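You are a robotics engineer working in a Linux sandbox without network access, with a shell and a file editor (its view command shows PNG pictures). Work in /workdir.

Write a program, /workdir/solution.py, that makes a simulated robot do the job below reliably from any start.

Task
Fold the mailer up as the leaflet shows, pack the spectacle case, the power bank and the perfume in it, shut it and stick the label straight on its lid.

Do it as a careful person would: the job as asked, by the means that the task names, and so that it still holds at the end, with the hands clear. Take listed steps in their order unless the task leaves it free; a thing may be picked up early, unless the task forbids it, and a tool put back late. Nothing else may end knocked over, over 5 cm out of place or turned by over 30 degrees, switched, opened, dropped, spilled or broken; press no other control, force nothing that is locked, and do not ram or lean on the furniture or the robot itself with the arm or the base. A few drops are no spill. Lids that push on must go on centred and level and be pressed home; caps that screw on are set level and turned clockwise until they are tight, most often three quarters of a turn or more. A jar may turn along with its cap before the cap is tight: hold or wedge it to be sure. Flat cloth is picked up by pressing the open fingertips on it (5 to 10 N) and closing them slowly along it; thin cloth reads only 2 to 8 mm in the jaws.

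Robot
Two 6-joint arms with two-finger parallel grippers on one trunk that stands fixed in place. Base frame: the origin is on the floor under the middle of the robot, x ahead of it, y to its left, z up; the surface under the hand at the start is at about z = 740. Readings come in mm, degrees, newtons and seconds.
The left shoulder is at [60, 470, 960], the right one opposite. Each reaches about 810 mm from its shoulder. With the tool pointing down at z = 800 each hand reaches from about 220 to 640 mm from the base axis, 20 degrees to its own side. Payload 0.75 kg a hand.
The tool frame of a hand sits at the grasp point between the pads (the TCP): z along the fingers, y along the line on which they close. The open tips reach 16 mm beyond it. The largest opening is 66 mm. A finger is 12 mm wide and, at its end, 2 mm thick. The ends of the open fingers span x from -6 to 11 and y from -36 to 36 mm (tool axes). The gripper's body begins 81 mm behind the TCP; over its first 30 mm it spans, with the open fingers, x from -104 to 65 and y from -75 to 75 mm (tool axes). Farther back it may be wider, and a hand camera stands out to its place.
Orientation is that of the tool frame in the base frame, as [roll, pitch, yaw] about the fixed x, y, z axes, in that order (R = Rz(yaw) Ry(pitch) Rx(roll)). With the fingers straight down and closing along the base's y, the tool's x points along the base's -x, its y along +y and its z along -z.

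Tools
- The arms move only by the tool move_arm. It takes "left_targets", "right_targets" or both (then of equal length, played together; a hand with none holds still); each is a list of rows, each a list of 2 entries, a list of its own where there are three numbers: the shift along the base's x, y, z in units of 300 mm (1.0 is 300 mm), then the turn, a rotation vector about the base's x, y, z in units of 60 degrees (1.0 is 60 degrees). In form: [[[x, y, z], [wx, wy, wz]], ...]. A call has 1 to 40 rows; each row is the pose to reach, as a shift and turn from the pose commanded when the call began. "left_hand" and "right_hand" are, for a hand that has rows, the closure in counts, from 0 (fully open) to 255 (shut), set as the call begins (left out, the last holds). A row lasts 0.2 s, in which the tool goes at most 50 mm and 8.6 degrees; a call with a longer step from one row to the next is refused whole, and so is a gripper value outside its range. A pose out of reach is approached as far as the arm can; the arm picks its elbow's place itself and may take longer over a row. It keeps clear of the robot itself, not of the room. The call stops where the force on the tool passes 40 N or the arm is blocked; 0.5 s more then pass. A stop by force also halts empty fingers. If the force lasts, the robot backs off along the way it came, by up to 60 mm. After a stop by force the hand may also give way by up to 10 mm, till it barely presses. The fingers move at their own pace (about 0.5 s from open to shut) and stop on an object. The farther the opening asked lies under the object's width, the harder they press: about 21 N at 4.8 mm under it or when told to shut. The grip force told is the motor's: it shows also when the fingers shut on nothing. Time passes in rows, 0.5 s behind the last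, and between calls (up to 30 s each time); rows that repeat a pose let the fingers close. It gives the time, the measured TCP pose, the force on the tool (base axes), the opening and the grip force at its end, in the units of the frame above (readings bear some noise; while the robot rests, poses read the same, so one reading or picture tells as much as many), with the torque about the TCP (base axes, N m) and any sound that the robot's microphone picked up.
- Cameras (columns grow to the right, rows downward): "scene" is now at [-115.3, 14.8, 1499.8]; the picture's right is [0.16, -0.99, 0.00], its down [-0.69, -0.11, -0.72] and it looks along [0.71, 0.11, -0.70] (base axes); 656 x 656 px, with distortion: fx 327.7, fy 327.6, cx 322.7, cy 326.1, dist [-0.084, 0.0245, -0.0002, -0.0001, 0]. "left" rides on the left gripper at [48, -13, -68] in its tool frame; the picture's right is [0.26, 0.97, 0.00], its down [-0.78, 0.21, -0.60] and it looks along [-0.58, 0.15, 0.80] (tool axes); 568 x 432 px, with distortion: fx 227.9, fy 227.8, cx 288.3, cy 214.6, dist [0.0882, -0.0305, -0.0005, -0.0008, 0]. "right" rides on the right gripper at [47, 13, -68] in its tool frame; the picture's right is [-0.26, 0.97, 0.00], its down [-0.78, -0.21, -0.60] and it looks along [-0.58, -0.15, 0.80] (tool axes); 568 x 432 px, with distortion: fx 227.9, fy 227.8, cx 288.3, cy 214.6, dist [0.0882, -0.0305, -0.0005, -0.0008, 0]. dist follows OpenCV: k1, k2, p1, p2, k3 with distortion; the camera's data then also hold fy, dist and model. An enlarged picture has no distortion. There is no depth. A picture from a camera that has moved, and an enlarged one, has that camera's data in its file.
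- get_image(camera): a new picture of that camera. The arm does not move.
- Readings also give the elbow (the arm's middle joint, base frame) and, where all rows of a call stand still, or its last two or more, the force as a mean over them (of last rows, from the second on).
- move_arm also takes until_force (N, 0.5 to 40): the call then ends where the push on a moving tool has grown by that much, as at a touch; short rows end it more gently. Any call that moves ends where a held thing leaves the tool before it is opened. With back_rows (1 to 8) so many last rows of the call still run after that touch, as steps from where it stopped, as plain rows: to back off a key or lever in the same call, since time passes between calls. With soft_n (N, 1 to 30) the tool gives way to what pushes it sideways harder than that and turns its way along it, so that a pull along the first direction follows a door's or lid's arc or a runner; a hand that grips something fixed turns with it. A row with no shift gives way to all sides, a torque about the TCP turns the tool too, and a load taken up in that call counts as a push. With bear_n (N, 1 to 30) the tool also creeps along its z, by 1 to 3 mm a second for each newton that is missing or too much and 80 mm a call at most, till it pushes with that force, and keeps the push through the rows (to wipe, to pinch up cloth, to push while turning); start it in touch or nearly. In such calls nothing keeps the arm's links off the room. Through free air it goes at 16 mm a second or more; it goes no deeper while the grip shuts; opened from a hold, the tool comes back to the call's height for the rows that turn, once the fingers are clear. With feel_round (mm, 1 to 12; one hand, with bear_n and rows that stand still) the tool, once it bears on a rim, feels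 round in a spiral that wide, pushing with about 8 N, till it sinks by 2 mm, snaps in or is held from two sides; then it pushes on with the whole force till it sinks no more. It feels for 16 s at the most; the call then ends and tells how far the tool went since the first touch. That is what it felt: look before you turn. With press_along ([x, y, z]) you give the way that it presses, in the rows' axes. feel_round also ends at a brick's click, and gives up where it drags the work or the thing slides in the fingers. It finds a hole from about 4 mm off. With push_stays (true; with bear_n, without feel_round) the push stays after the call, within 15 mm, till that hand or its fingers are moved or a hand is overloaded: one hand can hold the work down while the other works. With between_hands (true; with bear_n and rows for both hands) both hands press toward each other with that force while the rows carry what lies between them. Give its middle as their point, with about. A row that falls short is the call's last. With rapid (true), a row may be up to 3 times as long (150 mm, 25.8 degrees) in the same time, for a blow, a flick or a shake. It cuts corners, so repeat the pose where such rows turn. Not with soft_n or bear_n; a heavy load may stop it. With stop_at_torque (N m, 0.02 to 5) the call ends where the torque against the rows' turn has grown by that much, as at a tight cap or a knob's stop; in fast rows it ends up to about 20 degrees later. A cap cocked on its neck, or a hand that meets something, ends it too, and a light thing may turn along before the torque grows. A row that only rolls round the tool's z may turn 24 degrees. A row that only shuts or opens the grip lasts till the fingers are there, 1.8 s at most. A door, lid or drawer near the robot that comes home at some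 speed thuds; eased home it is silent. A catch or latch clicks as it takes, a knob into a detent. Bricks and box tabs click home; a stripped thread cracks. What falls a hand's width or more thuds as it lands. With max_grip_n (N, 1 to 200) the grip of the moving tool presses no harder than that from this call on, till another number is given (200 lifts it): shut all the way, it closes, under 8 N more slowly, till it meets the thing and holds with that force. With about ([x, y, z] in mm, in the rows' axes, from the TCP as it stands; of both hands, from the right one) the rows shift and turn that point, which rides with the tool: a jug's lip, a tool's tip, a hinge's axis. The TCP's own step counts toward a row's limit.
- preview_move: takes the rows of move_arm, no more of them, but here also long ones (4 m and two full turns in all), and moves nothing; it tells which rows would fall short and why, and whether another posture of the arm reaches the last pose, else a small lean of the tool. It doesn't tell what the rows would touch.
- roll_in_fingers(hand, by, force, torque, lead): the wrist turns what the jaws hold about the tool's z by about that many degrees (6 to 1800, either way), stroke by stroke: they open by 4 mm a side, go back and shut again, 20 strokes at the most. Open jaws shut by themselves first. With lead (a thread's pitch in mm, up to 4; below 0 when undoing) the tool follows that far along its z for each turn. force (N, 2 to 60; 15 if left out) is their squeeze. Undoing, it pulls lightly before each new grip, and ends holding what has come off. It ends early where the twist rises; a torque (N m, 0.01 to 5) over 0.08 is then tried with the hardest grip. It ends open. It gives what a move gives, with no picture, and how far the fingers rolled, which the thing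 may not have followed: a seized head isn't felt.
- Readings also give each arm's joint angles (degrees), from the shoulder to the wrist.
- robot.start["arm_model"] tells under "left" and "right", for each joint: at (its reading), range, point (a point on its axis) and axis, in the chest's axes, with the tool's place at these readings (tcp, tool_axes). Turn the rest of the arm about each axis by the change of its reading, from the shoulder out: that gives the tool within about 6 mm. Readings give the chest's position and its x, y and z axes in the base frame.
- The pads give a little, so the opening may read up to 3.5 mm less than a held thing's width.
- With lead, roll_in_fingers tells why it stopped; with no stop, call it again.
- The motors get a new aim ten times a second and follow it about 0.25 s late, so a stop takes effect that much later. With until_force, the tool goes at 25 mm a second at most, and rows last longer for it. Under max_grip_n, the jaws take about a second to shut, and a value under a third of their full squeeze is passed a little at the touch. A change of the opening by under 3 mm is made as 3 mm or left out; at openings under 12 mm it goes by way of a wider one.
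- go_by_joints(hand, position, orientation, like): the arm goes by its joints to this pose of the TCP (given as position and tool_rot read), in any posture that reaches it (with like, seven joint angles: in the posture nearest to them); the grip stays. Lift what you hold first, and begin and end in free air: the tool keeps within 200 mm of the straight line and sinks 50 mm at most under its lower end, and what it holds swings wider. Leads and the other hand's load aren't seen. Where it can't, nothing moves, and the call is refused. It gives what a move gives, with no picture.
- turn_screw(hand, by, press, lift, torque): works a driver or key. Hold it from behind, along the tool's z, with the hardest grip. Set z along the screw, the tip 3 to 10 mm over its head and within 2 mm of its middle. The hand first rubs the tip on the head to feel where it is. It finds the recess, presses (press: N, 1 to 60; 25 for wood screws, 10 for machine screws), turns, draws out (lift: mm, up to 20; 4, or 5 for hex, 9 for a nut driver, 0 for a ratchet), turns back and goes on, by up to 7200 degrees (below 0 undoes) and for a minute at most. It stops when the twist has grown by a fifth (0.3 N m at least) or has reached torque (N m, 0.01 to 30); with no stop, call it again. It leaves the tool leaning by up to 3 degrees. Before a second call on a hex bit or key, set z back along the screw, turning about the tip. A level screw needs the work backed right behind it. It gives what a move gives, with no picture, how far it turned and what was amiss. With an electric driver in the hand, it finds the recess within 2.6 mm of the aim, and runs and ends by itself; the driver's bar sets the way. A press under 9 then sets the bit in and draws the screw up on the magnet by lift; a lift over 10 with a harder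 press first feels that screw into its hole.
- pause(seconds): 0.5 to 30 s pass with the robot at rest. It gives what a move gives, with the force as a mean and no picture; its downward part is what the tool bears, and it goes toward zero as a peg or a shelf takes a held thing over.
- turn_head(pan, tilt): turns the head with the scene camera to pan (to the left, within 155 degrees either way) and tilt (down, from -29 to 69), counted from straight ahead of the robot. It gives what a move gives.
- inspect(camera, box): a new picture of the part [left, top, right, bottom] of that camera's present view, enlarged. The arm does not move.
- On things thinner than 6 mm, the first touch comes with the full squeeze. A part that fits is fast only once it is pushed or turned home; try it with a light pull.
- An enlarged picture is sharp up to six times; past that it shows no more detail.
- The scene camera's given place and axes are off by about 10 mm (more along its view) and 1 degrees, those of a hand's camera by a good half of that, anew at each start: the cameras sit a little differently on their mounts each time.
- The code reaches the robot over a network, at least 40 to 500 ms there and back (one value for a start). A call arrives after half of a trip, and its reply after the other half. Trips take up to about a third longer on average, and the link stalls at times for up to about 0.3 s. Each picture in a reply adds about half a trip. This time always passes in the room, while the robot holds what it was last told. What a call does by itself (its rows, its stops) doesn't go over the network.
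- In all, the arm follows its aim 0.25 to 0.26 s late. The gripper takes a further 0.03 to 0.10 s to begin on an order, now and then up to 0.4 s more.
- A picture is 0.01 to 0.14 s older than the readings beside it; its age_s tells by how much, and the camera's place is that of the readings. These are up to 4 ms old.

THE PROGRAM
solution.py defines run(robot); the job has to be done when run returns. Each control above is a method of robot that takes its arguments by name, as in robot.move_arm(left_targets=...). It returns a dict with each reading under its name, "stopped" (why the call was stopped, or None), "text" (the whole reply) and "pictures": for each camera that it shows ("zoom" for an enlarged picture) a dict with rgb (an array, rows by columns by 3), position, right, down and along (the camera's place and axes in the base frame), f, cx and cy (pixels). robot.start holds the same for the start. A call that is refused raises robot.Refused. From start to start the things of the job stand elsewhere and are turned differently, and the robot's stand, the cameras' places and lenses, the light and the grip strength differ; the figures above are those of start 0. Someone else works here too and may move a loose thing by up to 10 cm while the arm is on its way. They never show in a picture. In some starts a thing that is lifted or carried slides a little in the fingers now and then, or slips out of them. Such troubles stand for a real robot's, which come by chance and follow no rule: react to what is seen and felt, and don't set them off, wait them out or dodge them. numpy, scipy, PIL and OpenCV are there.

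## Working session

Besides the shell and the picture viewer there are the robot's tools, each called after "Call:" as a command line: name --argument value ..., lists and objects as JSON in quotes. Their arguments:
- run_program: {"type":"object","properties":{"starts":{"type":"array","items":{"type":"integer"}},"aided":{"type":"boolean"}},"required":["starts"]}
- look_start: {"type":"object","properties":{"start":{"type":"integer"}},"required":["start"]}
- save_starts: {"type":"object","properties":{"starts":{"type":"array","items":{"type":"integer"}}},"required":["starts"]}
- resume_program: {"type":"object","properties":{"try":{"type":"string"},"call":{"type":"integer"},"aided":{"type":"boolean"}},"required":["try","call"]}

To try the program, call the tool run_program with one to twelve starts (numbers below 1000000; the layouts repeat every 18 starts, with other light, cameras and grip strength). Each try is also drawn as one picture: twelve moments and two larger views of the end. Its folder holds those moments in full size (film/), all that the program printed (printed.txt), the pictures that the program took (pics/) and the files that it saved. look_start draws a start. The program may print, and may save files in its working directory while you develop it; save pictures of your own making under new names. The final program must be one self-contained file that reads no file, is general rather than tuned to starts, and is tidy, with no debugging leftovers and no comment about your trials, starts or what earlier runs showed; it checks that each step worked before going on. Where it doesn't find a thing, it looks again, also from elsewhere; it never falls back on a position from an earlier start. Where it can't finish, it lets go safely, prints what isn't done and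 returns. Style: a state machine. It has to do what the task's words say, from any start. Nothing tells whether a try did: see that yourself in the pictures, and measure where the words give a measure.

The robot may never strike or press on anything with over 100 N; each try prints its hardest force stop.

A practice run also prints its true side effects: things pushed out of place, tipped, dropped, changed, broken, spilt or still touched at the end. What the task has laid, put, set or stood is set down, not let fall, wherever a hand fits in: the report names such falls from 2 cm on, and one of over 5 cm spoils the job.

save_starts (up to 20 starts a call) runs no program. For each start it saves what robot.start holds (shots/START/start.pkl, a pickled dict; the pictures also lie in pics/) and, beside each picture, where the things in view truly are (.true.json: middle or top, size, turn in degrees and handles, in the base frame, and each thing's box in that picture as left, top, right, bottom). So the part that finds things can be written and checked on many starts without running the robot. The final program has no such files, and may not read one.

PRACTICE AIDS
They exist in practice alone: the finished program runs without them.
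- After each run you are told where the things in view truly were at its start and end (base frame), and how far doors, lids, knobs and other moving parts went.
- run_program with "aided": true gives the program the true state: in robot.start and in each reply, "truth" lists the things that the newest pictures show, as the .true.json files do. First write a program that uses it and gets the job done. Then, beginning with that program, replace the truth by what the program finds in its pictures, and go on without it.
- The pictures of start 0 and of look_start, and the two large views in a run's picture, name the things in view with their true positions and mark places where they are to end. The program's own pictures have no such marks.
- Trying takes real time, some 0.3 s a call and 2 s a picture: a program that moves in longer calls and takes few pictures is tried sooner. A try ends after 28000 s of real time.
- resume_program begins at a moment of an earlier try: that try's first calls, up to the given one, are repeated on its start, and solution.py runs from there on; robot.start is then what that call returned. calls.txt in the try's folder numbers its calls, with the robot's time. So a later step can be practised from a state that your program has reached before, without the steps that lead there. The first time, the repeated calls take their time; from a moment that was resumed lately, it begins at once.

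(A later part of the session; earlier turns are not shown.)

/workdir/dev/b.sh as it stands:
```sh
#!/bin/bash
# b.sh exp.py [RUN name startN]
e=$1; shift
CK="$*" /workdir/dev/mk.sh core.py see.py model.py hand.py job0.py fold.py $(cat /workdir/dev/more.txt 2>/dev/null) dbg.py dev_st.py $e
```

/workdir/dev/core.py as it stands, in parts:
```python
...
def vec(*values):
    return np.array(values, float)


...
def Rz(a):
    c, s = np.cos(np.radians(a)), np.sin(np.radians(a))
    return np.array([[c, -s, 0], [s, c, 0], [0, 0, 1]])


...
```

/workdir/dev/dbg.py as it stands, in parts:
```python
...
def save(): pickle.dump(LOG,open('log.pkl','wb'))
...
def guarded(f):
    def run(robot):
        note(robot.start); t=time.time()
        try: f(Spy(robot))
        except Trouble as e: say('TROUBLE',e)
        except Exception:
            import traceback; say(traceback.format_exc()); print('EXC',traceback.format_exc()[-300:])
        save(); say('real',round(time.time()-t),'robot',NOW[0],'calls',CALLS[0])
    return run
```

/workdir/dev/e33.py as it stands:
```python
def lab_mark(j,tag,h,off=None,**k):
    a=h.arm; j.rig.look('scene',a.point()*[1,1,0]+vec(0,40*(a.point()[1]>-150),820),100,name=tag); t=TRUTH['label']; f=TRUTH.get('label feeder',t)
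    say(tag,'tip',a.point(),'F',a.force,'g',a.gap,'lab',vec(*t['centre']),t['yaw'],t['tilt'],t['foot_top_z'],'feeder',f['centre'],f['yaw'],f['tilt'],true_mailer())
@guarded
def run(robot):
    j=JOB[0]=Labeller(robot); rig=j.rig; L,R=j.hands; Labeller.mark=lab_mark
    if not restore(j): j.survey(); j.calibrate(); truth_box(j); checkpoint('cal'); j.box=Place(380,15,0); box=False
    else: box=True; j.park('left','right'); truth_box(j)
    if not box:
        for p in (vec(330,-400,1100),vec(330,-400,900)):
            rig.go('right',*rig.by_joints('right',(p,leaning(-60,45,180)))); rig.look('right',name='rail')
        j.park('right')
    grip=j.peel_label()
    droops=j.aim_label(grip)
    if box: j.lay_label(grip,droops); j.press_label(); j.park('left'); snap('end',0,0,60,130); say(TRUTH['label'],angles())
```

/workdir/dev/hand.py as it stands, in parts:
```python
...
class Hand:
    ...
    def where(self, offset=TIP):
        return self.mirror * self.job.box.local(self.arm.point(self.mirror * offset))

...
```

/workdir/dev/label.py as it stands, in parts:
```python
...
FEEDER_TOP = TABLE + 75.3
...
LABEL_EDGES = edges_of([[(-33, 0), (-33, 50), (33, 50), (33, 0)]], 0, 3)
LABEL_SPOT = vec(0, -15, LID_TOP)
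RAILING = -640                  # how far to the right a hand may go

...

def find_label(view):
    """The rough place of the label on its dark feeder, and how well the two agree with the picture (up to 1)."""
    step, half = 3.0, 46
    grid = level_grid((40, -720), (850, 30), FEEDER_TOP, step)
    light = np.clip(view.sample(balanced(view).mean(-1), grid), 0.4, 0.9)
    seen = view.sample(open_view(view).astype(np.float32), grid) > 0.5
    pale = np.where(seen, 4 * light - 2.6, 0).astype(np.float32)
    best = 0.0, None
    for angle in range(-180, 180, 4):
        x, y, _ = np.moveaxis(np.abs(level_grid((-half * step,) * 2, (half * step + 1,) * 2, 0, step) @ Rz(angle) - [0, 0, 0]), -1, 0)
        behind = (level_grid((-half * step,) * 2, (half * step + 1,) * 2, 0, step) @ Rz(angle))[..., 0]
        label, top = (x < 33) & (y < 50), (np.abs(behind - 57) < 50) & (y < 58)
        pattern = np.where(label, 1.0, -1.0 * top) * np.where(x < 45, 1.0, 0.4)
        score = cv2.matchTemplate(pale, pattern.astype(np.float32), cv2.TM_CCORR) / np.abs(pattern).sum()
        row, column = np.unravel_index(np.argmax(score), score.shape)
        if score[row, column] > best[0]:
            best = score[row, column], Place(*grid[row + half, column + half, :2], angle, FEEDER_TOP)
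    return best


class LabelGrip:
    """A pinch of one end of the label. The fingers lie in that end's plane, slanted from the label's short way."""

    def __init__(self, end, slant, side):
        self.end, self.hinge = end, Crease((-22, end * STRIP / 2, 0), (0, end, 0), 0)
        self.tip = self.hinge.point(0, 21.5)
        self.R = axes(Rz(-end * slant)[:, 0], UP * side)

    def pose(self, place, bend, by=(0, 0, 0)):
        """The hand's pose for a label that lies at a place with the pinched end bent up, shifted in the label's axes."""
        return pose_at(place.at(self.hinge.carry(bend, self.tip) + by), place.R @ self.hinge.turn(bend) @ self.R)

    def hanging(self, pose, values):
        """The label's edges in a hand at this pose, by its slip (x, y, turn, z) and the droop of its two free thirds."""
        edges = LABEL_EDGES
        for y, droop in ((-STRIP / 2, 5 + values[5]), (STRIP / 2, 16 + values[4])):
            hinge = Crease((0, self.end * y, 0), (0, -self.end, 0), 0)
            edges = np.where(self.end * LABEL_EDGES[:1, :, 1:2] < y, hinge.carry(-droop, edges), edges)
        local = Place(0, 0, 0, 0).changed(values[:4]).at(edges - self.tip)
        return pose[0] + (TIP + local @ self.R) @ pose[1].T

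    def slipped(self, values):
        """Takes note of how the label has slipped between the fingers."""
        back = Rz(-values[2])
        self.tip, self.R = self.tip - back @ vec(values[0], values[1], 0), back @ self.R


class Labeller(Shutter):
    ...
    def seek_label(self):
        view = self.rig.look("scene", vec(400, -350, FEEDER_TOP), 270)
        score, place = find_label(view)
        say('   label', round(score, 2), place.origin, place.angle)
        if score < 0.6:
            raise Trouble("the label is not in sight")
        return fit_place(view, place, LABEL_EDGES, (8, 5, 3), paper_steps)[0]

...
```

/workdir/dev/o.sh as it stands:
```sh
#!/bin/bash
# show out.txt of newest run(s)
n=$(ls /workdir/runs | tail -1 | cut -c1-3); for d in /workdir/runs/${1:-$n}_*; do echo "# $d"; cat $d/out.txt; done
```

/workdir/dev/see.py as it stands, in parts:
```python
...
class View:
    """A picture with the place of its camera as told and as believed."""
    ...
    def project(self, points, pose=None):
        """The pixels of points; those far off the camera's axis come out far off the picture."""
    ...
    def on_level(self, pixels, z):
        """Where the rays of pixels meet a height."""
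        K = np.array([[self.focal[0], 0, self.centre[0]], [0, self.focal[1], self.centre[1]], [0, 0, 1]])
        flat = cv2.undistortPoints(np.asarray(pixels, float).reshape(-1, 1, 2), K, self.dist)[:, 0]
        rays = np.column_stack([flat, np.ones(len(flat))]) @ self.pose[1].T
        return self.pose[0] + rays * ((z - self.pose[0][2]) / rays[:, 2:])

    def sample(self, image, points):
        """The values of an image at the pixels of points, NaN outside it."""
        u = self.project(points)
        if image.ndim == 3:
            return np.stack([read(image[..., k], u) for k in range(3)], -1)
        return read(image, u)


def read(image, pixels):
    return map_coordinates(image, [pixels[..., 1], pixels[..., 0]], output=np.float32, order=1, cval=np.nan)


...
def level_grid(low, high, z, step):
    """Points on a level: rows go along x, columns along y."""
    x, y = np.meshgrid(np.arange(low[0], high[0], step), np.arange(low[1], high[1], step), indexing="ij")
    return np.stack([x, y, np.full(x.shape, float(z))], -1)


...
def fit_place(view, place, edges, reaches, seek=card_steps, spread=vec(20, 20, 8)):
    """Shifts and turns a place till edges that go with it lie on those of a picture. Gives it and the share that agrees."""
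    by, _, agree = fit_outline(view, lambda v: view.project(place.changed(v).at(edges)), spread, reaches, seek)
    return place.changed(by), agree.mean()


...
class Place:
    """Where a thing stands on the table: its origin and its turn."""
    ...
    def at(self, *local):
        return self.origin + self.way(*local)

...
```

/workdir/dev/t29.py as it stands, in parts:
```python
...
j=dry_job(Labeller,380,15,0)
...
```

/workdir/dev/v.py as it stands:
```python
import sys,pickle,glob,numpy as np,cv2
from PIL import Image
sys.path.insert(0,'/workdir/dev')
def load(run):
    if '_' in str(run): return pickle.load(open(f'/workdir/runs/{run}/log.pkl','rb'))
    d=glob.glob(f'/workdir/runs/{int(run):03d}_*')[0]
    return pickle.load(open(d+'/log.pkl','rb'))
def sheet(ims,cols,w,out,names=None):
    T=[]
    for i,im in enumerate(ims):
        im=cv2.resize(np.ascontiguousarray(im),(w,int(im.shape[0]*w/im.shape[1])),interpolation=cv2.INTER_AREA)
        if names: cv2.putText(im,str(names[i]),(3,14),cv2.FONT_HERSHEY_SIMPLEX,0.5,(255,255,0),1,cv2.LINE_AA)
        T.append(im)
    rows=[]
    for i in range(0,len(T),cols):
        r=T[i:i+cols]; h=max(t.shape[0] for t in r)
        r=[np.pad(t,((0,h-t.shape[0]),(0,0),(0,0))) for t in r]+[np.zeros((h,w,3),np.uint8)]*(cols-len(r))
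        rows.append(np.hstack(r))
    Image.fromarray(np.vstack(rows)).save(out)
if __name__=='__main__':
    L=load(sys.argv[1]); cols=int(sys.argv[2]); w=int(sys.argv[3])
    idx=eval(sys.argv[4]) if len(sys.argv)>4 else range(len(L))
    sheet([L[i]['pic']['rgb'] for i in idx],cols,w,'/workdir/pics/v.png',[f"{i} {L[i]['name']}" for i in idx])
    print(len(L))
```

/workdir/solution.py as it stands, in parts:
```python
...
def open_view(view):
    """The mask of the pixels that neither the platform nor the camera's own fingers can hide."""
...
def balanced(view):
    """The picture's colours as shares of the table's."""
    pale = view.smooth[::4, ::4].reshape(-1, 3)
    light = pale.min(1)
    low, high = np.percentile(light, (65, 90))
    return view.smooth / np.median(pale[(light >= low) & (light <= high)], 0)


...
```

```bash
cd /workdir/dev; ./o.sh | cut -c1-200 | sed 's/\] [0-9.-]* *\[[^]]*\]$/]/'
```

```text
# /workdir/runs/068_start11
cal [0.6 0.7 1.4 0.7 1.5 0.6 0.5 1.4 0.9 0.7 0.9 1.2 1.2 2.4 0.6 0.4] [351.3  45.  740. ]
box [351.3  45.  -14.3] 
## checkpoint cal 42 72.5
   label 0.9 [ 493.  -546.   815.3] -92
   plan -1 15 [0.3 0.9 0. ] [-0. -0. -1.]
   fit 0.2 [53.2 -5.5  1.7] 0.4
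TROUBLE the label is not where it was
real 103 robot 91.0 calls 50
# /workdir/runs/068_start3
cal [0.7 0.6 1.4 1.4 2.  1.  1.8 1.2 0.7 1.1 0.5 1.4 1.3 1.6 1.1 1.5 0.8 0.9] [308.6  -7.2 740. ]
box [308.6  -7.2  -5.8] 
## checkpoint cal 46 82.2
   label 0.9 [ 490.  -501.   815.3] -92
   plan -1 15 [0.3 0.9 0. ] [-0. -0. -1.]
   fit 0.2 [29.5  2.6  1. ] -0.2
TROUBLE the label is not where it was
real 114 robot 100.3 calls 54
# /workdir/runs/068_start7
cal [1.6 0.6 1.2 2.  1.  1.8 0.7 2.1 0.7 1.3 1.1 1.3 0.7 0.5 0.7 1.9 0.6 0.5] [279.8  87.9 740. ]
box [279.8  87.9 -12.1] 
## checkpoint cal 48 95.0
   label 0.9 [ 427.  -456.   815.3] -92
   plan -1 22 [0.3 0.9 0. ] [-0. -0. -1.]
   fit 0.2 [42.7 -1.2  1.4] 0.4
TROUBLE the label is not where it was
real 129 robot 112.9 calls 56
```

```bash
cd /workdir/dev; python3 - <<'E'
from v import *
ims=[]
for r in ('068_start3','068_start7'):
    L=load(r); ims+=[l['pic']['rgb'] for l in L[-4:-1]]
sheet(ims,3,568,'/workdir/pics/v.png')
E
```

```text
(no output)
```

View /workdir/pics/v.png

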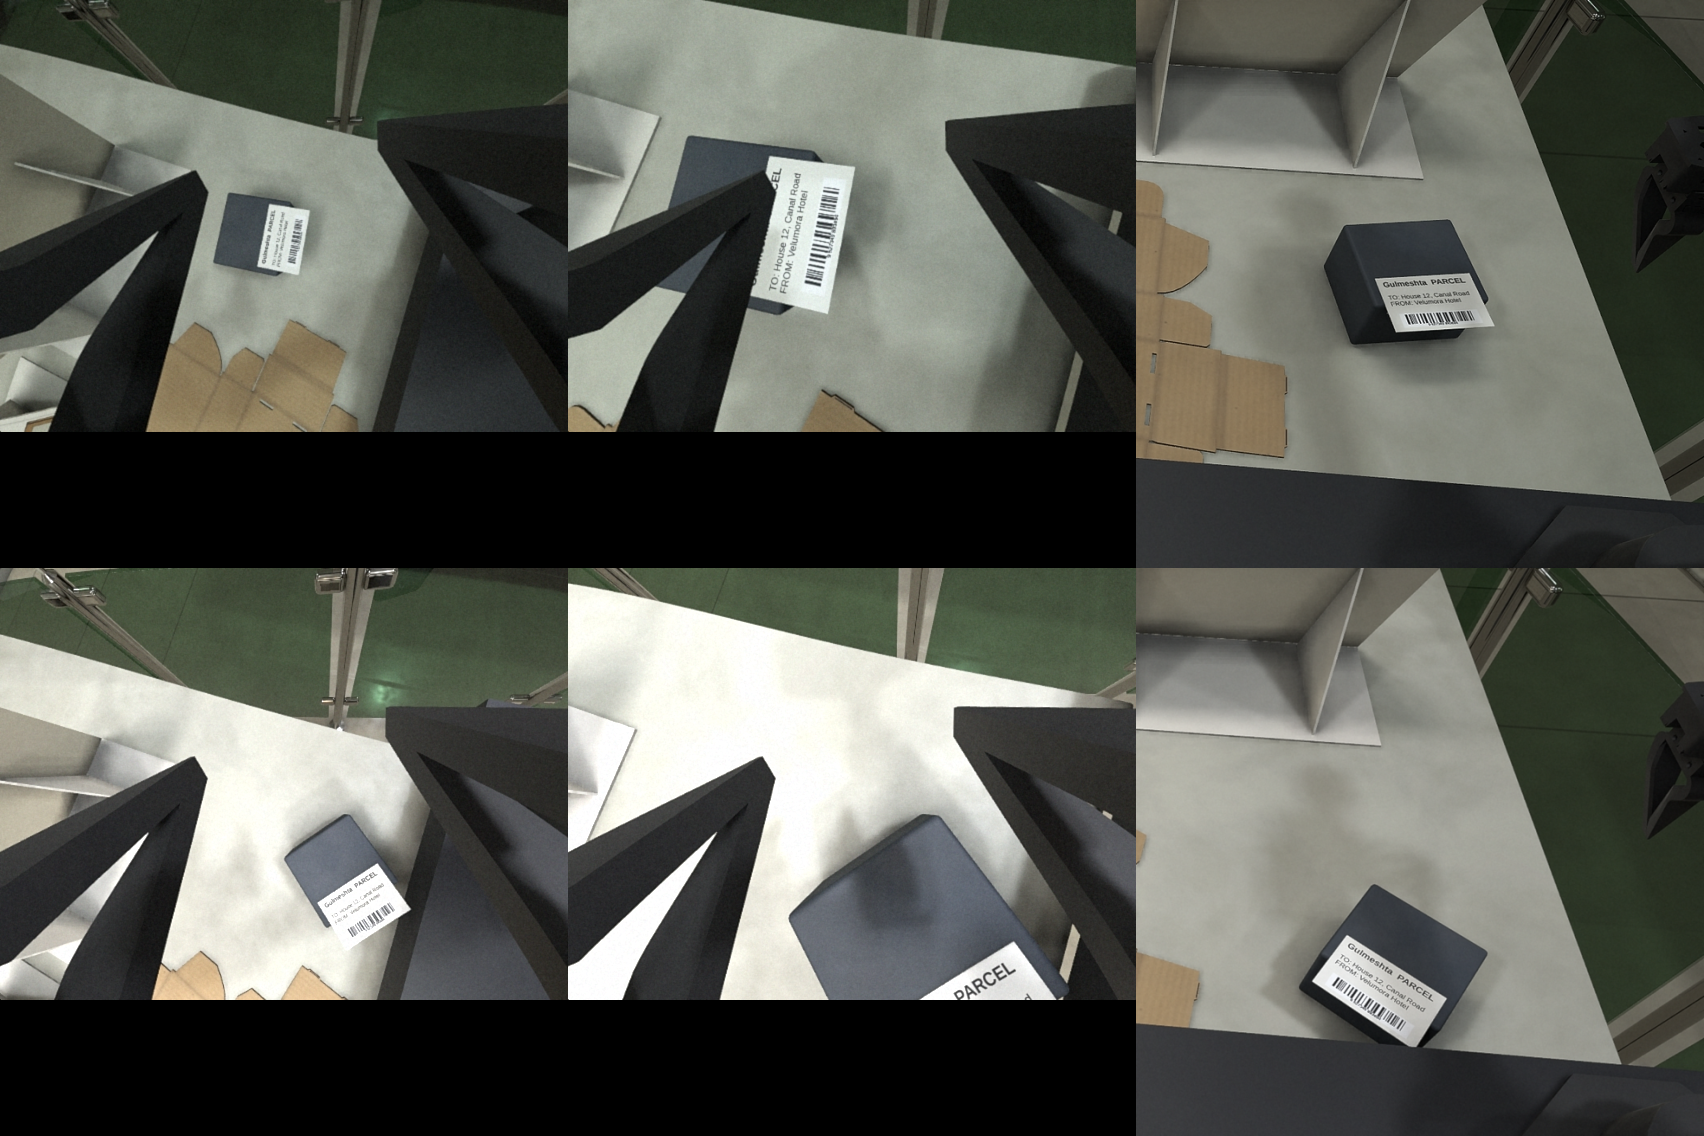

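```bash
cd /workdir/dev; python3 - <<'E'
s=open('label.py').read()
a=s.index('def find_label'); b=s.index('class LabelGrip')
s=s[:a]+'''def find_label(view):
    """How well a label on its dark feeder agrees with the picture at best (up to 1), and its rough place there."""
    step, half = 3.0, 54
    grid = level_grid((20, -760), (880, 60), FEEDER_TOP, step)
    light = np.clip(view.sample(balanced(view).mean(-1), grid), 0.45, 0.75)
    pale = np.where(view.sample(open_view(view).astype(np.float32), grid) > 0.5, (light - 0.6) / 0.15, 0).astype(np.float32)
    best = 0.0, None
    for angle in range(-180, 180, 4):
        x, y, _ = np.moveaxis(level_grid((-half * step,) * 2, (half * step + 1,) * 2, 0, step) @ Rz(angle), -1, 0)
        label, top = (np.abs(x) < 33) & (np.abs(y) < 50), (np.abs(x - 57) < 51) & (np.abs(y) < 59)
        round_it = (np.abs(x - 90) < 50) & (np.abs(y) < 85) & ~top
        parts = ((label, 0.35), (top & (x > 34), -0.3), (top & ~label & (x < 34), -0.15), (round_it, 0.2))
        score = cv2.matchTemplate(pale, sum(part * weight / part.sum() for part, weight in parts).astype(np.float32), cv2.TM_CCORR)
        row, column = np.unravel_index(np.argmax(score), score.shape)
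        if score[row, column] > best[0]:
            best = score[row, column], Place(*grid[row + half, column + half, :2], angle, FEEDER_TOP)
    return best


'''+s[b:]
open('label.py','w').write(s)
s=open('dbg.py').read()
s=s.replace("        save(); say('real'","        try: robot.turn_head(pan=150,tilt=-29)\n        except Exception: pass\n        save(); say('real'")
open('dbg.py','w').write(s)
E
cat > lib.py <<'E'
exec(''.join(open('/workdir/dev/'+f).read() for f in ['core.py','see.py','model.py','hand.py','job0.py','fold.py']+open('/workdir/dev/more.txt').read().split()))
import pickle,glob,sys,time
from v import load,sheet
np.set_printoptions(precision=1,suppress=True,linewidth=200)
def say(*a): print(*a)
def view_of(l):
    v=View(l['pic'])
    if l.get('mount') is not None: v.hand,v.mount,v.gap=l['cam'],l['mount'],l['gap'][l['cam']]
    return v
def draw(v,*sets,im=None):
    im=v.rgb.copy() if im is None else im
    for P,c in zip(sets,((255,0,0),(0,255,0),(0,128,255),(255,255,0))):
        for u in np.asarray(P).reshape(-1,2):
            if np.isfinite(u).all() and np.abs(u).max()<5000: cv2.circle(im,(int(u[0]*16),int(u[1]*16)),12,c,-1,cv2.LINE_AA,4)
    return im
E
cat > t28.py <<'E'
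exec(open('lib.py').read())
for r,(ph,ps) in (('068_start3',((349,30),(545*656/568,445*656/568))),('068_start7',((349,40),(540*656/568,465*656/568)))):
    L=load(r); h,s=view_of(L[-4]),view_of(L[-2])
    a,b=h.on_level(ph,600)[0]-h.pose[0],s.on_level(ps,600)[0]-s.pose[0]
    t=np.linalg.solve(np.c_[a[:2],-b[:2]],(s.pose[0]-h.pose[0])[:2]); print('post',h.pose[0]+t[0]*a,s.pose[0]+t[1]*b, 'table edge',h.on_level((349,118 if '3' in r[-1] else 158),740))
    ph2=(130,50) if '3' in r[-1] else (100,50); ps2=((420)*656/568,60*656/568) if '3' in r[-1] else (372*656/568,60*656/568)
    a,b=h.on_level(ph2,600)[0]-h.pose[0],s.on_level(ps2,600)[0]-s.pose[0]
    t=np.linalg.solve(np.c_[a[:2],-b[:2]],(s.pose[0]-h.pose[0])[:2]); print('post2',h.pose[0]+t[0]*a,s.pose[0]+t[1]*b)
for r in ('068_start3','068_start7','068_start11'):
    L=load(r)
    for l in L[-4:-1]:
        v=view_of(l); t=time.time(); sc,p=find_label(v); T=l['truth']['label']
        q,sh=fit_place(v,p,LABEL_EDGES,(8,5,3),paper_steps)
        print(r,l['cam'],round(sc,2),p.origin,p.angle,q.origin-T['centre'],round(q.angle-T['yaw']-90,1),round(sh,2),round(time.time()-t,1))
E
python3 t28.py
```

```text
post [ 413.9 -820.7  717.4] [ 413.9 -820.7  508.7] table edge [[ 352.1 -628.7  740. ]]
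post2 [ 834.2 -639.4  777. ] [ 834.2 -639.4  778.6]
post [ 421.9 -868.8  649.2] [ 421.9 -868.8  446.7] table edge [[ 331.3 -561.4  740. ]]
post2 [ 940.8 -649.   750.6] [ 940.8 -649.   712.3]
068_start3 right 0.48 [ 683.  -406.   815.3] 68 [280.3 -47.    0.3] 30.3 0.2 0.3
068_start3 right 0.42 [ 350.  -490.   815.3] -124 [ -33.6 -116.5    0.3] -127.8 0.04 0.2
068_start3 scene 0.84 [ 383.  -367.   815.3] 8 [-1.1  4.4  0.3] 0.2 1.0 0.3
068_start7 right 0.55 [ 242.  -292.   815.3] -40 [-1.5  2.   0.3] 0.4 0.51 0.2
068_start7 right 0.45 [ 398.  -469.   815.3] -64 [ 161.7 -178.3    0.3] -56.9 0.07 0.2
068_start7 scene 0.89 [ 239.  -289.   815.3] -36 [-1.4  3.5  0.3] 0.5 0.72 0.3
068_start11 right 0.61 [ 398.  -412.   815.3] -4 [4.7 2.9 0.3] -0.4 1.0 0.2
068_start11 right 0.7 [ 398.  -418.   815.3] 0 [4.4 0.2 0.3] -0.3 0.49 0.2
068_start11 scene 0.86 [ 395.  -409.   815.3] -4 [3.3 5.5 0.3] -0.3 1.0 0.2
```

```bash
cd /workdir/dev
sed -i 's/RAILING = -640/RAILING = -680/; s/if score < 0.6:/if score < 0.65:/' label.py
python3 - <<'E'
s=open('e33.py').read()
a=s.index("    if not box:\n"); b=s.index("    grip=j.peel")
open('e33.py','w').write(s[:a]+s[b:])
E
python3 t29.py | cut -c1-170 | grep -E "^(3|7|11) |TROU"; ./b.sh e33.py
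```

```text
3    plan -1 15 [0. 1. 0.] [-0. -0. -1.] [-24.  41. 113.  54.  90. 111.]
7    plan 1 50 [ 0. -1.  0.] [0. 0. 1.] [ 51.  28. 103.  -1.  88. -92.]
11    plan -1 30 [0. 1. 0.] [-0. -0. -1.] [-34.  23. 138.  73.  66.  99.]
```

Call:
run_program --starts '[3,7,11]' --aided true

```text
start 3: the program ran to its end; ended at 93 s after 51 calls; force stops 0; side effects: none; picture: runs/069_start3/film.png
truly, at the start (base frame, mm): mailer middle [309.0, -7.0, 741.0], turned -96.0 degrees; spectacle case middle [217.0, 361.0, 753.0], turned -99.0 degrees; mailer inside top [313.0, -7.0, 743.0], turned -96.0 degrees; power bank middle [442.0, 404.0, 750.0], turned -12.0 degrees; perfume middle [319.0, 371.0, 753.0], turned -9.0 degrees; label middle [383.0, -374.0, 815.0], turned -81.0 degrees; mailer back wall middle [400.0, -16.0, 741.0], turned to -0.0 degrees (shut 90.0, open 0.0); mailer right back ear middle [386.0, -136.0, 741.0], turned to 0.0 degrees (shut 90.0, open 0.0); mailer right outer wall middle [296.0, -136.0, 741.0], turned to -0.0 degrees (shut 90.0, open 0.0); mailer right wall top middle [293.0, -171.0, 741.0], turned to 0.0 degrees (shut 90.0, open 0.0); mailer front wall middle [220.0, 2.0, 741.0], turned to 0.0 degrees (shut 90.0, open 0.0); mailer lid middle [488.0, -25.0, 741.0], turned to -0.0 degrees (shut 90.0, open 0.0); mailer leaflet middle [723.0, 235.0, 873.0], turned -88.0 degrees; mailer right front ear middle [209.0, -118.0, 741.0], turned to -0.0 degrees (shut 90.0, open 0.0); mailer right lid wing middle [478.0, -135.0, 741.0], turned to 0.0 degrees (shut 90.0, open 0.0); mailer right inner wall middle [290.0, -205.0, 741.0], turned to 0.0 degrees (shut 90.0, open 0.0)
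truly, at the end (base frame, mm): mailer middle [309.0, -7.0, 741.0], turned -96.0 degrees; spectacle case middle [217.0, 361.0, 753.0], turned -99.0 degrees; mailer inside top [313.0, -7.0, 743.0], turned -96.0 degrees; perfume middle [319.0, 371.0, 753.0], turned -9.0 degrees; label middle [383.0, -374.0, 815.0], turned -81.0 degrees; label feeder middle [433.0, -366.0, 777.0], turned -81.0 degrees; mailer right inner wall middle [290.0, -205.0, 741.0], turned to 0.0 degrees (shut 90.0, open 0.0); mailer right wall top middle [293.0, -171.0, 741.0], turned to 0.0 degrees (shut 90.0, open 0.0); mailer right back ear middle [386.0, -136.0, 741.0], turned to 0.0 degrees (shut 90.0, open 0.0); mailer right outer wall middle [296.0, -136.0, 741.0], turned to -0.0 degrees (shut 90.0, open 0.0); mailer right lid wing middle [478.0, -135.0, 741.0], turned to 0.0 degrees (shut 90.0, open 0.0); mailer right front ear middle [209.0, -118.0, 741.0], turned to -0.0 degrees (shut 90.0, open 0.0); mailer left inner wall middle [329.0, 191.0, 741.0], turned to 0.0 degrees (shut 90.0, open 0.0); facecloth middle [303.0, 734.0, 761.0], its own corners [[317.0, 730.0, 742.0], [295.0, 637.0, 743.0], [257.0, 608.0, 744.0], [269.0, 866.0, 743.0]], 29% lying open; mailer left wall top middle [326.0, 157.0, 741.0], turned to 0.0 degrees (shut 90.0, open 0.0); mailer left front ear middle [233.0, 123.0, 741.0], turned to -0.0 degrees (shut 90.0, open 0.0)
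truly, parts that move: mailer back wall turns from 90 (shut) to 0 (open) degrees: -0 at the start, -0 to -0 on the way, -0 at the end; mailer right back ear turns from 90 (shut) to 0 (open) degrees: 0 at the start, 0 to 0 on the way, 0 at the end; mailer right outer wall turns from 90 (shut) to 0 (open) degrees: -0 at the start, -0 to -0 on the way, -0 at the end; mailer right wall top turns from 90 (shut) to 0 (open) degrees: 0 at the start, 0 to 0 on the way, 0 at the end; mailer front wall turns from 90 (shut) to 0 (open) degrees: 0 at the start, 0 to 0 on the way, 0 at the end; mailer lid turns from 90 (shut) to 0 (open) degrees: -0 at the start, -0 to -0 on the way, -0 at the end; mailer right front ear turns from 90 (shut) to 0 (open) degrees: -0 at the start, -0 to -0 on the way, -0 at the end; mailer right lid wing turns from 90 (shut) to 0 (open) degrees: 0 at the start, 0 to 0 on the way, 0 at the end

start 7: the program ran to its end; ended at 131 s after 75 calls; force stops 0; side effects: lp label is still touched; picture: runs/069_start7/film.png
truly, at the start (base frame, mm): mailer middle [281.0, 89.0, 741.0], turned -102.0 degrees; spectacle case middle [409.0, 370.0, 753.0], turned 28.0 degrees; mailer inside top [285.0, 88.0, 743.0], turned -102.0 degrees; power bank middle [546.0, 279.0, 750.0], turned -176.0 degrees; perfume middle [550.0, 370.0, 753.0], turned -109.0 degrees; label middle [240.0, -293.0, 815.0], turned -127.0 degrees; mailer left inner wall middle [323.0, 283.0, 741.0], turned to 0.0 degrees (shut 90.0, open 0.0); mailer left wall top middle [315.0, 250.0, 741.0], turned to 0.0 degrees (shut 90.0, open 0.0); mailer right outer wall middle [253.0, -38.0, 741.0], turned to -0.0 degrees (shut 90.0, open 0.0); mailer right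 back ear middle [343.0, -49.0, 741.0], turned to 0.0 degrees (shut 90.0, open 0.0); mailer right wall top middle [246.0, -73.0, 741.0], turned to 0.0 degrees (shut 90.0, open 0.0); mailer left outer wall middle [308.0, 216.0, 741.0], turned to -0.0 degrees (shut 90.0, open 0.0); mailer right inner wall middle [239.0, -106.0, 741.0], turned to 0.0 degrees (shut 90.0, open 0.0); mailer left front ear middle [219.0, 226.0, 741.0], turned to -0.0 degrees (shut 90.0, open 0.0); mailer back wall middle [369.0, 70.0, 741.0], turned to -0.0 degrees (shut 90.0, open 0.0); mailer left back ear middle [393.0, 188.0, 741.0], turned to 0.0 degrees (shut 90.0, open 0.0)
truly, at the end (base frame, mm): mailer middle [281.0, 89.0, 741.0], turned -102.0 degrees; spectacle case middle [409.0, 370.0, 753.0], turned 28.0 degrees; mailer inside top [285.0, 88.0, 743.0], turned -102.0 degrees; power bank middle [546.0, 279.0, 750.0], turned -176.0 degrees; perfume middle [550.0, 370.0, 753.0], turned -109.0 degrees; label middle [386.0, 9.0, 859.0], turned 92.0 degrees; mailer right lid wing middle [434.0, -57.0, 741.0], turned to 0.0 degrees (shut 90.0, open 0.0); mailer right back ear middle [343.0, -49.0, 741.0], turned to 0.0 degrees (shut 90.0, open 0.0); mailer lid middle [456.0, 51.0, 741.0], turned to -0.0 degrees (shut 90.0, open 0.0); mailer back wall middle [369.0, 70.0, 741.0], turned to -0.0 degrees (shut 90.0, open 0.0); mailer right outer wall middle [253.0, -38.0, 741.0], turned to -0.0 degrees (shut 90.0, open 0.0); mailer tuck flap middle [540.0, 33.0, 741.0], turned to -0.0 degrees (shut 90.0, open 0.0); mailer right wall top middle [246.0, -73.0, 741.0], turned to 0.0 degrees (shut 90.0, open 0.0); mailer right inner wall middle [239.0, -106.0, 741.0], turned to 0.0 degrees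 (shut 90.0, open 0.0); mailer left lid wing middle [480.0, 159.0, 741.0], turned to 0.0 degrees (shut 90.0, open 0.0); mailer left back ear middle [393.0, 188.0, 741.0], turned to 0.0 degrees (shut 90.0, open 0.0)
truly, parts that move: mailer left inner wall turns from 90 (shut) to 0 (open) degrees: 0 at the start, 0 to 0 on the way, 0 at the end; mailer left wall top turns from 90 (shut) to 0 (open) degrees: 0 at the start, 0 to 0 on the way, 0 at the end; mailer right outer wall turns from 90 (shut) to 0 (open) degrees: -0 at the start, -0 to -0 on the way, -0 at the end; mailer right back ear turns from 90 (shut) to 0 (open) degrees: 0 at the start, 0 to 0 on the way, 0 at the end; mailer right wall top turns from 90 (shut) to 0 (open) degrees: 0 at the start, 0 to 0 on the way, 0 at the end; mailer left outer wall turns from 90 (shut) to 0 (open) degrees: -0 at the start, -0 to -0 on the way, -0 at the end; mailer right inner wall turns from 90 (shut) to 0 (open) degrees: 0 at the start, 0 to 0 on the way, 0 at the end; mailer left front ear turns from 90 (shut) to 0 (open) degrees: -0 at the start, -0 to -0 on the way, -0 at the end

start 11: the program ran to its end; ended at 112 s after 75 calls; force stops 0; side effects: lp label is still touched; picture: runs/069_start11/film.png
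truly, at the start (base frame, mm): mailer middle [349.0, 44.0, 741.0], turned -104.0 degrees; spectacle case middle [306.0, 334.0, 753.0], turned -75.0 degrees; mailer inside top [353.0, 43.0, 743.0], turned -104.0 degrees; power bank middle [323.0, 476.0, 750.0], turned -71.0 degrees; perfume middle [502.0, 343.0, 753.0], turned 135.0 degrees; label middle [390.0, -415.0, 815.0], turned -93.0 degrees; mailer left inner wall middle [398.0, 237.0, 741.0], turned to 0.0 degrees (shut 90.0, open 0.0); mailer right front ear middle [232.0, -51.0, 741.0], turned to -0.0 degrees (shut 90.0, open 0.0); mailer left wall top middle [390.0, 204.0, 741.0], turned to 0.0 degrees (shut 90.0, open 0.0); mailer right outer wall middle [317.0, -82.0, 741.0], turned to -0.0 degrees (shut 90.0, open 0.0); mailer left front ear middle [293.0, 183.0, 741.0], turned to -0.0 degrees (shut 90.0, open 0.0); mailer right wall top middle [308.0, -116.0, 741.0], turned to 0.0 degrees (shut 90.0, open 0.0); mailer front wall middle [261.0, 66.0, 741.0], turned to 0.0 degrees (shut 90.0, open 0.0); mailer left outer wall middle [381.0, 170.0, 741.0], turned to -0.0 degrees (shut 90.0, open 0.0); mailer right inner wall middle [300.0, -149.0, 741.0], turned to 0.0 degrees (shut 90.0, open 0.0); mailer right back ear middle [405.0, -96.0, 741.0], turned to 0.0 degrees (shut 90.0, open 0.0)
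truly, at the end (base frame, mm): mailer middle [349.0, 44.0, 741.0], turned -104.0 degrees; spectacle case middle [306.0, 334.0, 753.0], turned -75.0 degrees; mailer inside top [353.0, 43.0, 743.0], turned -104.0 degrees; power bank middle [323.0, 476.0, 750.0], turned -71.0 degrees; label middle [327.0, -22.0, 873.0], turned -85.0 degrees; mailer right outer wall middle [317.0, -82.0, 741.0], turned to -0.0 degrees (shut 90.0, open 0.0); mailer right wall top middle [308.0, -116.0, 741.0], turned to 0.0 degrees (shut 90.0, open 0.0); mailer right front ear middle [232.0, -51.0, 741.0], turned to -0.0 degrees (shut 90.0, open 0.0); mailer right inner wall middle [300.0, -149.0, 741.0], turned to 0.0 degrees (shut 90.0, open 0.0); mailer right back ear middle [405.0, -96.0, 741.0], turned to 0.0 degrees (shut 90.0, open 0.0); mailer front wall middle [261.0, 66.0, 741.0], turned to 0.0 degrees (shut 90.0, open 0.0); mailer back wall middle [437.0, 21.0, 741.0], turned to -0.0 degrees (shut 90.0, open 0.0); mailer right lid wing middle [496.0, -108.0, 741.0], turned to 0.0 degrees (shut 90.0, open 0.0); mailer lid middle [523.0, -1.0, 741.0], turned to -0.0 degrees (shut 90.0, open 0.0); mailer left outer wall middle [381.0, 170.0, 741.0], turned to -0.0 degrees (shut 90.0, open 0.0); mailer left front ear middle [293.0, 183.0, 741.0], turned to -0.0 degrees (shut 90.0, open 0.0)
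truly, parts that move: mailer left inner wall turns from 90 (shut) to 0 (open) degrees: 0 at the start, 0 to 0 on the way, 0 at the end; mailer right front ear turns from 90 (shut) to 0 (open) degrees: -0 at the start, -0 to -0 on the way, -0 at the end; mailer left wall top turns from 90 (shut) to 0 (open) degrees: 0 at the start, 0 to 0 on the way, 0 at the end; mailer right outer wall turns from 90 (shut) to 0 (open) degrees: -0 at the start, -0 to -0 on the way, -0 at the end; mailer left front ear turns from 90 (shut) to 0 (open) degrees: -0 at the start, -0 to -0 on the way, -0 at the end; mailer right wall top turns from 90 (shut) to 0 (open) degrees: 0 at the start, 0 to 0 on the way, 0 at the end; mailer front wall turns from 90 (shut) to 0 (open) degrees: 0 at the start, 0 to 0 on the way, 0 at the end; mailer left outer wall turns from 90 (shut) to 0 (open) degrees: -0 at the start, -0 to -0 on the way, -0 at the end
```

```bash
cd /workdir/dev; ./o.sh | cut -c1-200 | sed 's/\] [0-9.-]* *\[[^]]*\]$/]/'
```

```text
# /workdir/runs/069_start11
cal [0.4 0.7 1.4 0.8 1.7 0.6 0.5 1.7 1.  0.7 0.7 1.3 1.1 2.4 0.6 0.4] [351.4  45.1 740. ]
box [351.4  45.1 -14.3] 
## checkpoint cal 42 72.0
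   label 0.9 [ 395.  -409.   815.3] -4
   plan -1 30 [0. 1. 0.] [-0. -0. -1.]
   fit 0.6 [ 1.3 -3.8  2.8] -0.0
round tip [ 371.5 -447.5  819.1] F [-3.1  0.7  0.7] g 30.0 lab [ 390. -415.  815.] -93.0 0 [815.0, 816.0] feeder [440.0, -418.0, 777.0] -93.0 0 [349.  44. -14.]
bent tip [ 372.6 -443.1  843.2] F [ 2.9 -3.1 -3.7] g 30.0 lab [ 390. -413.  823.] -93.0 0 [815.0, 831.0] feeder [440.0, -418.0, 777.0] -93.0 0 [349.  44. -14.]
pinched tip [ 370.7 -448.6  829.5] F [-5.3  1.9  8.3] g 0.0 lab [ 390. -413.  823.] -93.0 0 [815.0, 831.0] feeder [440.0, -417.0, 777.0] -93.0 0 [349.  44. -14.]
peel tip [ 370.7 -448.   834.4] F [ 0.8 -1.2 -2.9] g 0.0 lab [ 390. -413.  825.] -93.0 7 [815.0, 836.0] feeder [440.0, -417.0, 777.0] -93.0 0 [349.  44. -14.]
peel tip [ 370.6 -445.5  843.1] F [ 2.9 -3.4 -2. ] g 0.0 lab [ 390. -411.  830.] -93.0 23 [815.0, 845.0] feeder [440.0, -417.0, 777.0] -93.0 0 [349.  44. -14.]
peel tip [ 370.8 -441.7  851.5] F [ 2.4 -1.3 -2.8] g 0.0 lab [ 390. -408.  834.] -93.0 22 [815.0, 853.0] feeder [440.0, -417.0, 777.0] -93.0 0 [349.  44. -14.]
peel tip [ 371.2 -439.3  861.1] F [ 2.  -1.6 -2.1] g 0.0 lab [ 391. -408.  839.] -93.0 29 [815.0, 863.0] feeder [440.0, -417.0, 777.0] -93.0 0 [349.  44. -14.]
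peeled tip [ 371.4 -438.8  941.1] F [-0.2  0.2 -2.2] g 0.0 lab [ 390. -412.  911.] -92.0 38 [880.0, 943.0] feeder [440.0, -417.0, 777.0] -93.0 0 [349.  44. -14.]
   hang [ 50.6  28.4  -3.  -58.5  -3.4 -32.6] 0.5
   hang [0. 0. 0. 0. 0. 0.] 0.0
TROUBLE the label is not in the hand
real 144 robot 109.2 calls 74
# /workdir/runs/069_start3
cal [0.5 0.8 1.3 1.4 1.9 0.8 1.7 1.2 0.6 1.  0.8 1.1 0.9 1.4 1.3 1.5 0.7 0.5] [308.7  -6.9 740. ]
box [308.7  -6.9  -5.7] 
## checkpoint cal 46 82.3
   label 0.8 [ 383.  -367.   815.3] 8
   plan -1 15 [0. 1. 0.] [-0. -0. -1.]
   fit 0.4 [-0.7 -2.1  0.6] -0.3
TROUBLE the label is not where it was
real 105 robot 90.3 calls 50
# /workdir/runs/069_start7
cal [1.6 0.5 1.2 1.9 0.9 1.7 0.8 1.8 0.6 1.1 1.  1.4 0.6 0.7 0.8 1.8 0.4 0.7] [280.1  87.7 740. ]
box [280.1  87.7 -12.1] 
## checkpoint cal 48 94.8
   label 0.9 [ 239.  -289.   815.3] -36
   plan 1 50 [ 0. -1.  0.] [0. 0. 1.]
   fit 0.6 [ 0.5 -3.   4.1] -0.6
round tip [ 241.3 -253.7  819.2] F [0.3 0.5 0.6] g 39.1 lab [ 240. -293.  815.] -127.0 0 [815.0, 816.0] feeder [280.0, -323.0, 777.0] -127.0 0 [281.  89. -12.]
bent tip [ 231.6 -266.4  848.4] F [ 2.3  2.6 -2.2] g 39.1 lab [ 236. -299.  829.] -127.0 0 [815.0, 843.0] feeder [280.0, -323.0, 777.0] -127.0 0 [281.  89. -12.]
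pinched tip [ 241.8 -255.   834.7] F [-2.9 -4.8  2.1] g 0.2 lab [ 235. -300.  828.] -126.0 0 [815.0, 841.0] feeder [280.0, -323.0, 777.0] -126.0 0 [281.  89. -12.]
peel tip [ 241.4 -254.9  842.1] F [ 2.1  3.1 -2.2] g 0.2 lab [ 235. -299.  831.] -126.0 12 [815.0, 848.0] feeder [280.0, -323.0, 777.0] -126.0 0 [281.  89. -12.]
peel tip [ 239.5 -257.5  850.4] F [ 3.2  3.4 -1.8] g 0.2 lab [ 234. -301.  836.] -126.0 27 [815.0, 856.0] feeder [280.0, -323.0, 777.0] -126.0 0 [281.  89. -12.]
peel tip [ 237.  -260.4  858.5] F [ 3.   3.1 -2.1] g 0.2 lab [ 232. -303.  840.] -126.0 29 [815.0, 864.0] feeder [280.0, -323.0, 777.0] -126.0 0 [281.  89. -12.]
peel tip [ 235.  -263.   868.2] F [ 2.5  3.4 -2.1] g 0.2 lab [ 231. -304.  845.] -126.0 36 [815.0, 874.0] feeder [280.0, -323.0, 777.0] -126.0 0 [281.  89. -12.]
peeled tip [ 234.9 -262.6  947.9] F [-0.2  0.1 -2.6] g 0.2 lab [ 238. -296.  913.] -126.0 56 [872.0, 954.0] feeder [280.0, -323.0, 777.0] -126.0 0 [281.  89. -12.]
   hang [-1.3 -2.3  0.2 -0.1 -6.5 -2.4] 0.9
real 165 robot 127.8 calls 74
```

```bash
cd /workdir/dev; python3 - <<'E'
s=open('dbg.py').read()
s=s.replace("        try: robot.turn_head(pan=150,tilt=-29)\n        except Exception: pass\n","")
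open('dbg.py','w').write(s)
exec(open('lib.py').read())
ims=[]
for r in ('069_start3','069_start7','069_start11'):
    L=load(r); i=[k for k,l in enumerate(L) if l['cam']=='right'][-1]; v=view_of(L[i]); T=L[i]['truth']['label']
    p,sh=fit_place(v,Place(*T['centre'][:2],T['yaw']+90,815.3),LABEL_EDGES,(16,10,5,3),paper_steps,vec(20,20,8,5))
    im=draw(v,v.project(p.at(LABEL_EDGES[0]))); im[~open_view(v)]//=2; ims.append(im)
ims+=[load('069_start7')[-1]['pic']['rgb'],load('069_start11')[-2]['pic']['rgb'],load('069_start7')[-7]['pic']['rgb']]
sheet(ims,3,568,'/workdir/pics/v.png')
E
```

```text
(no output)
```

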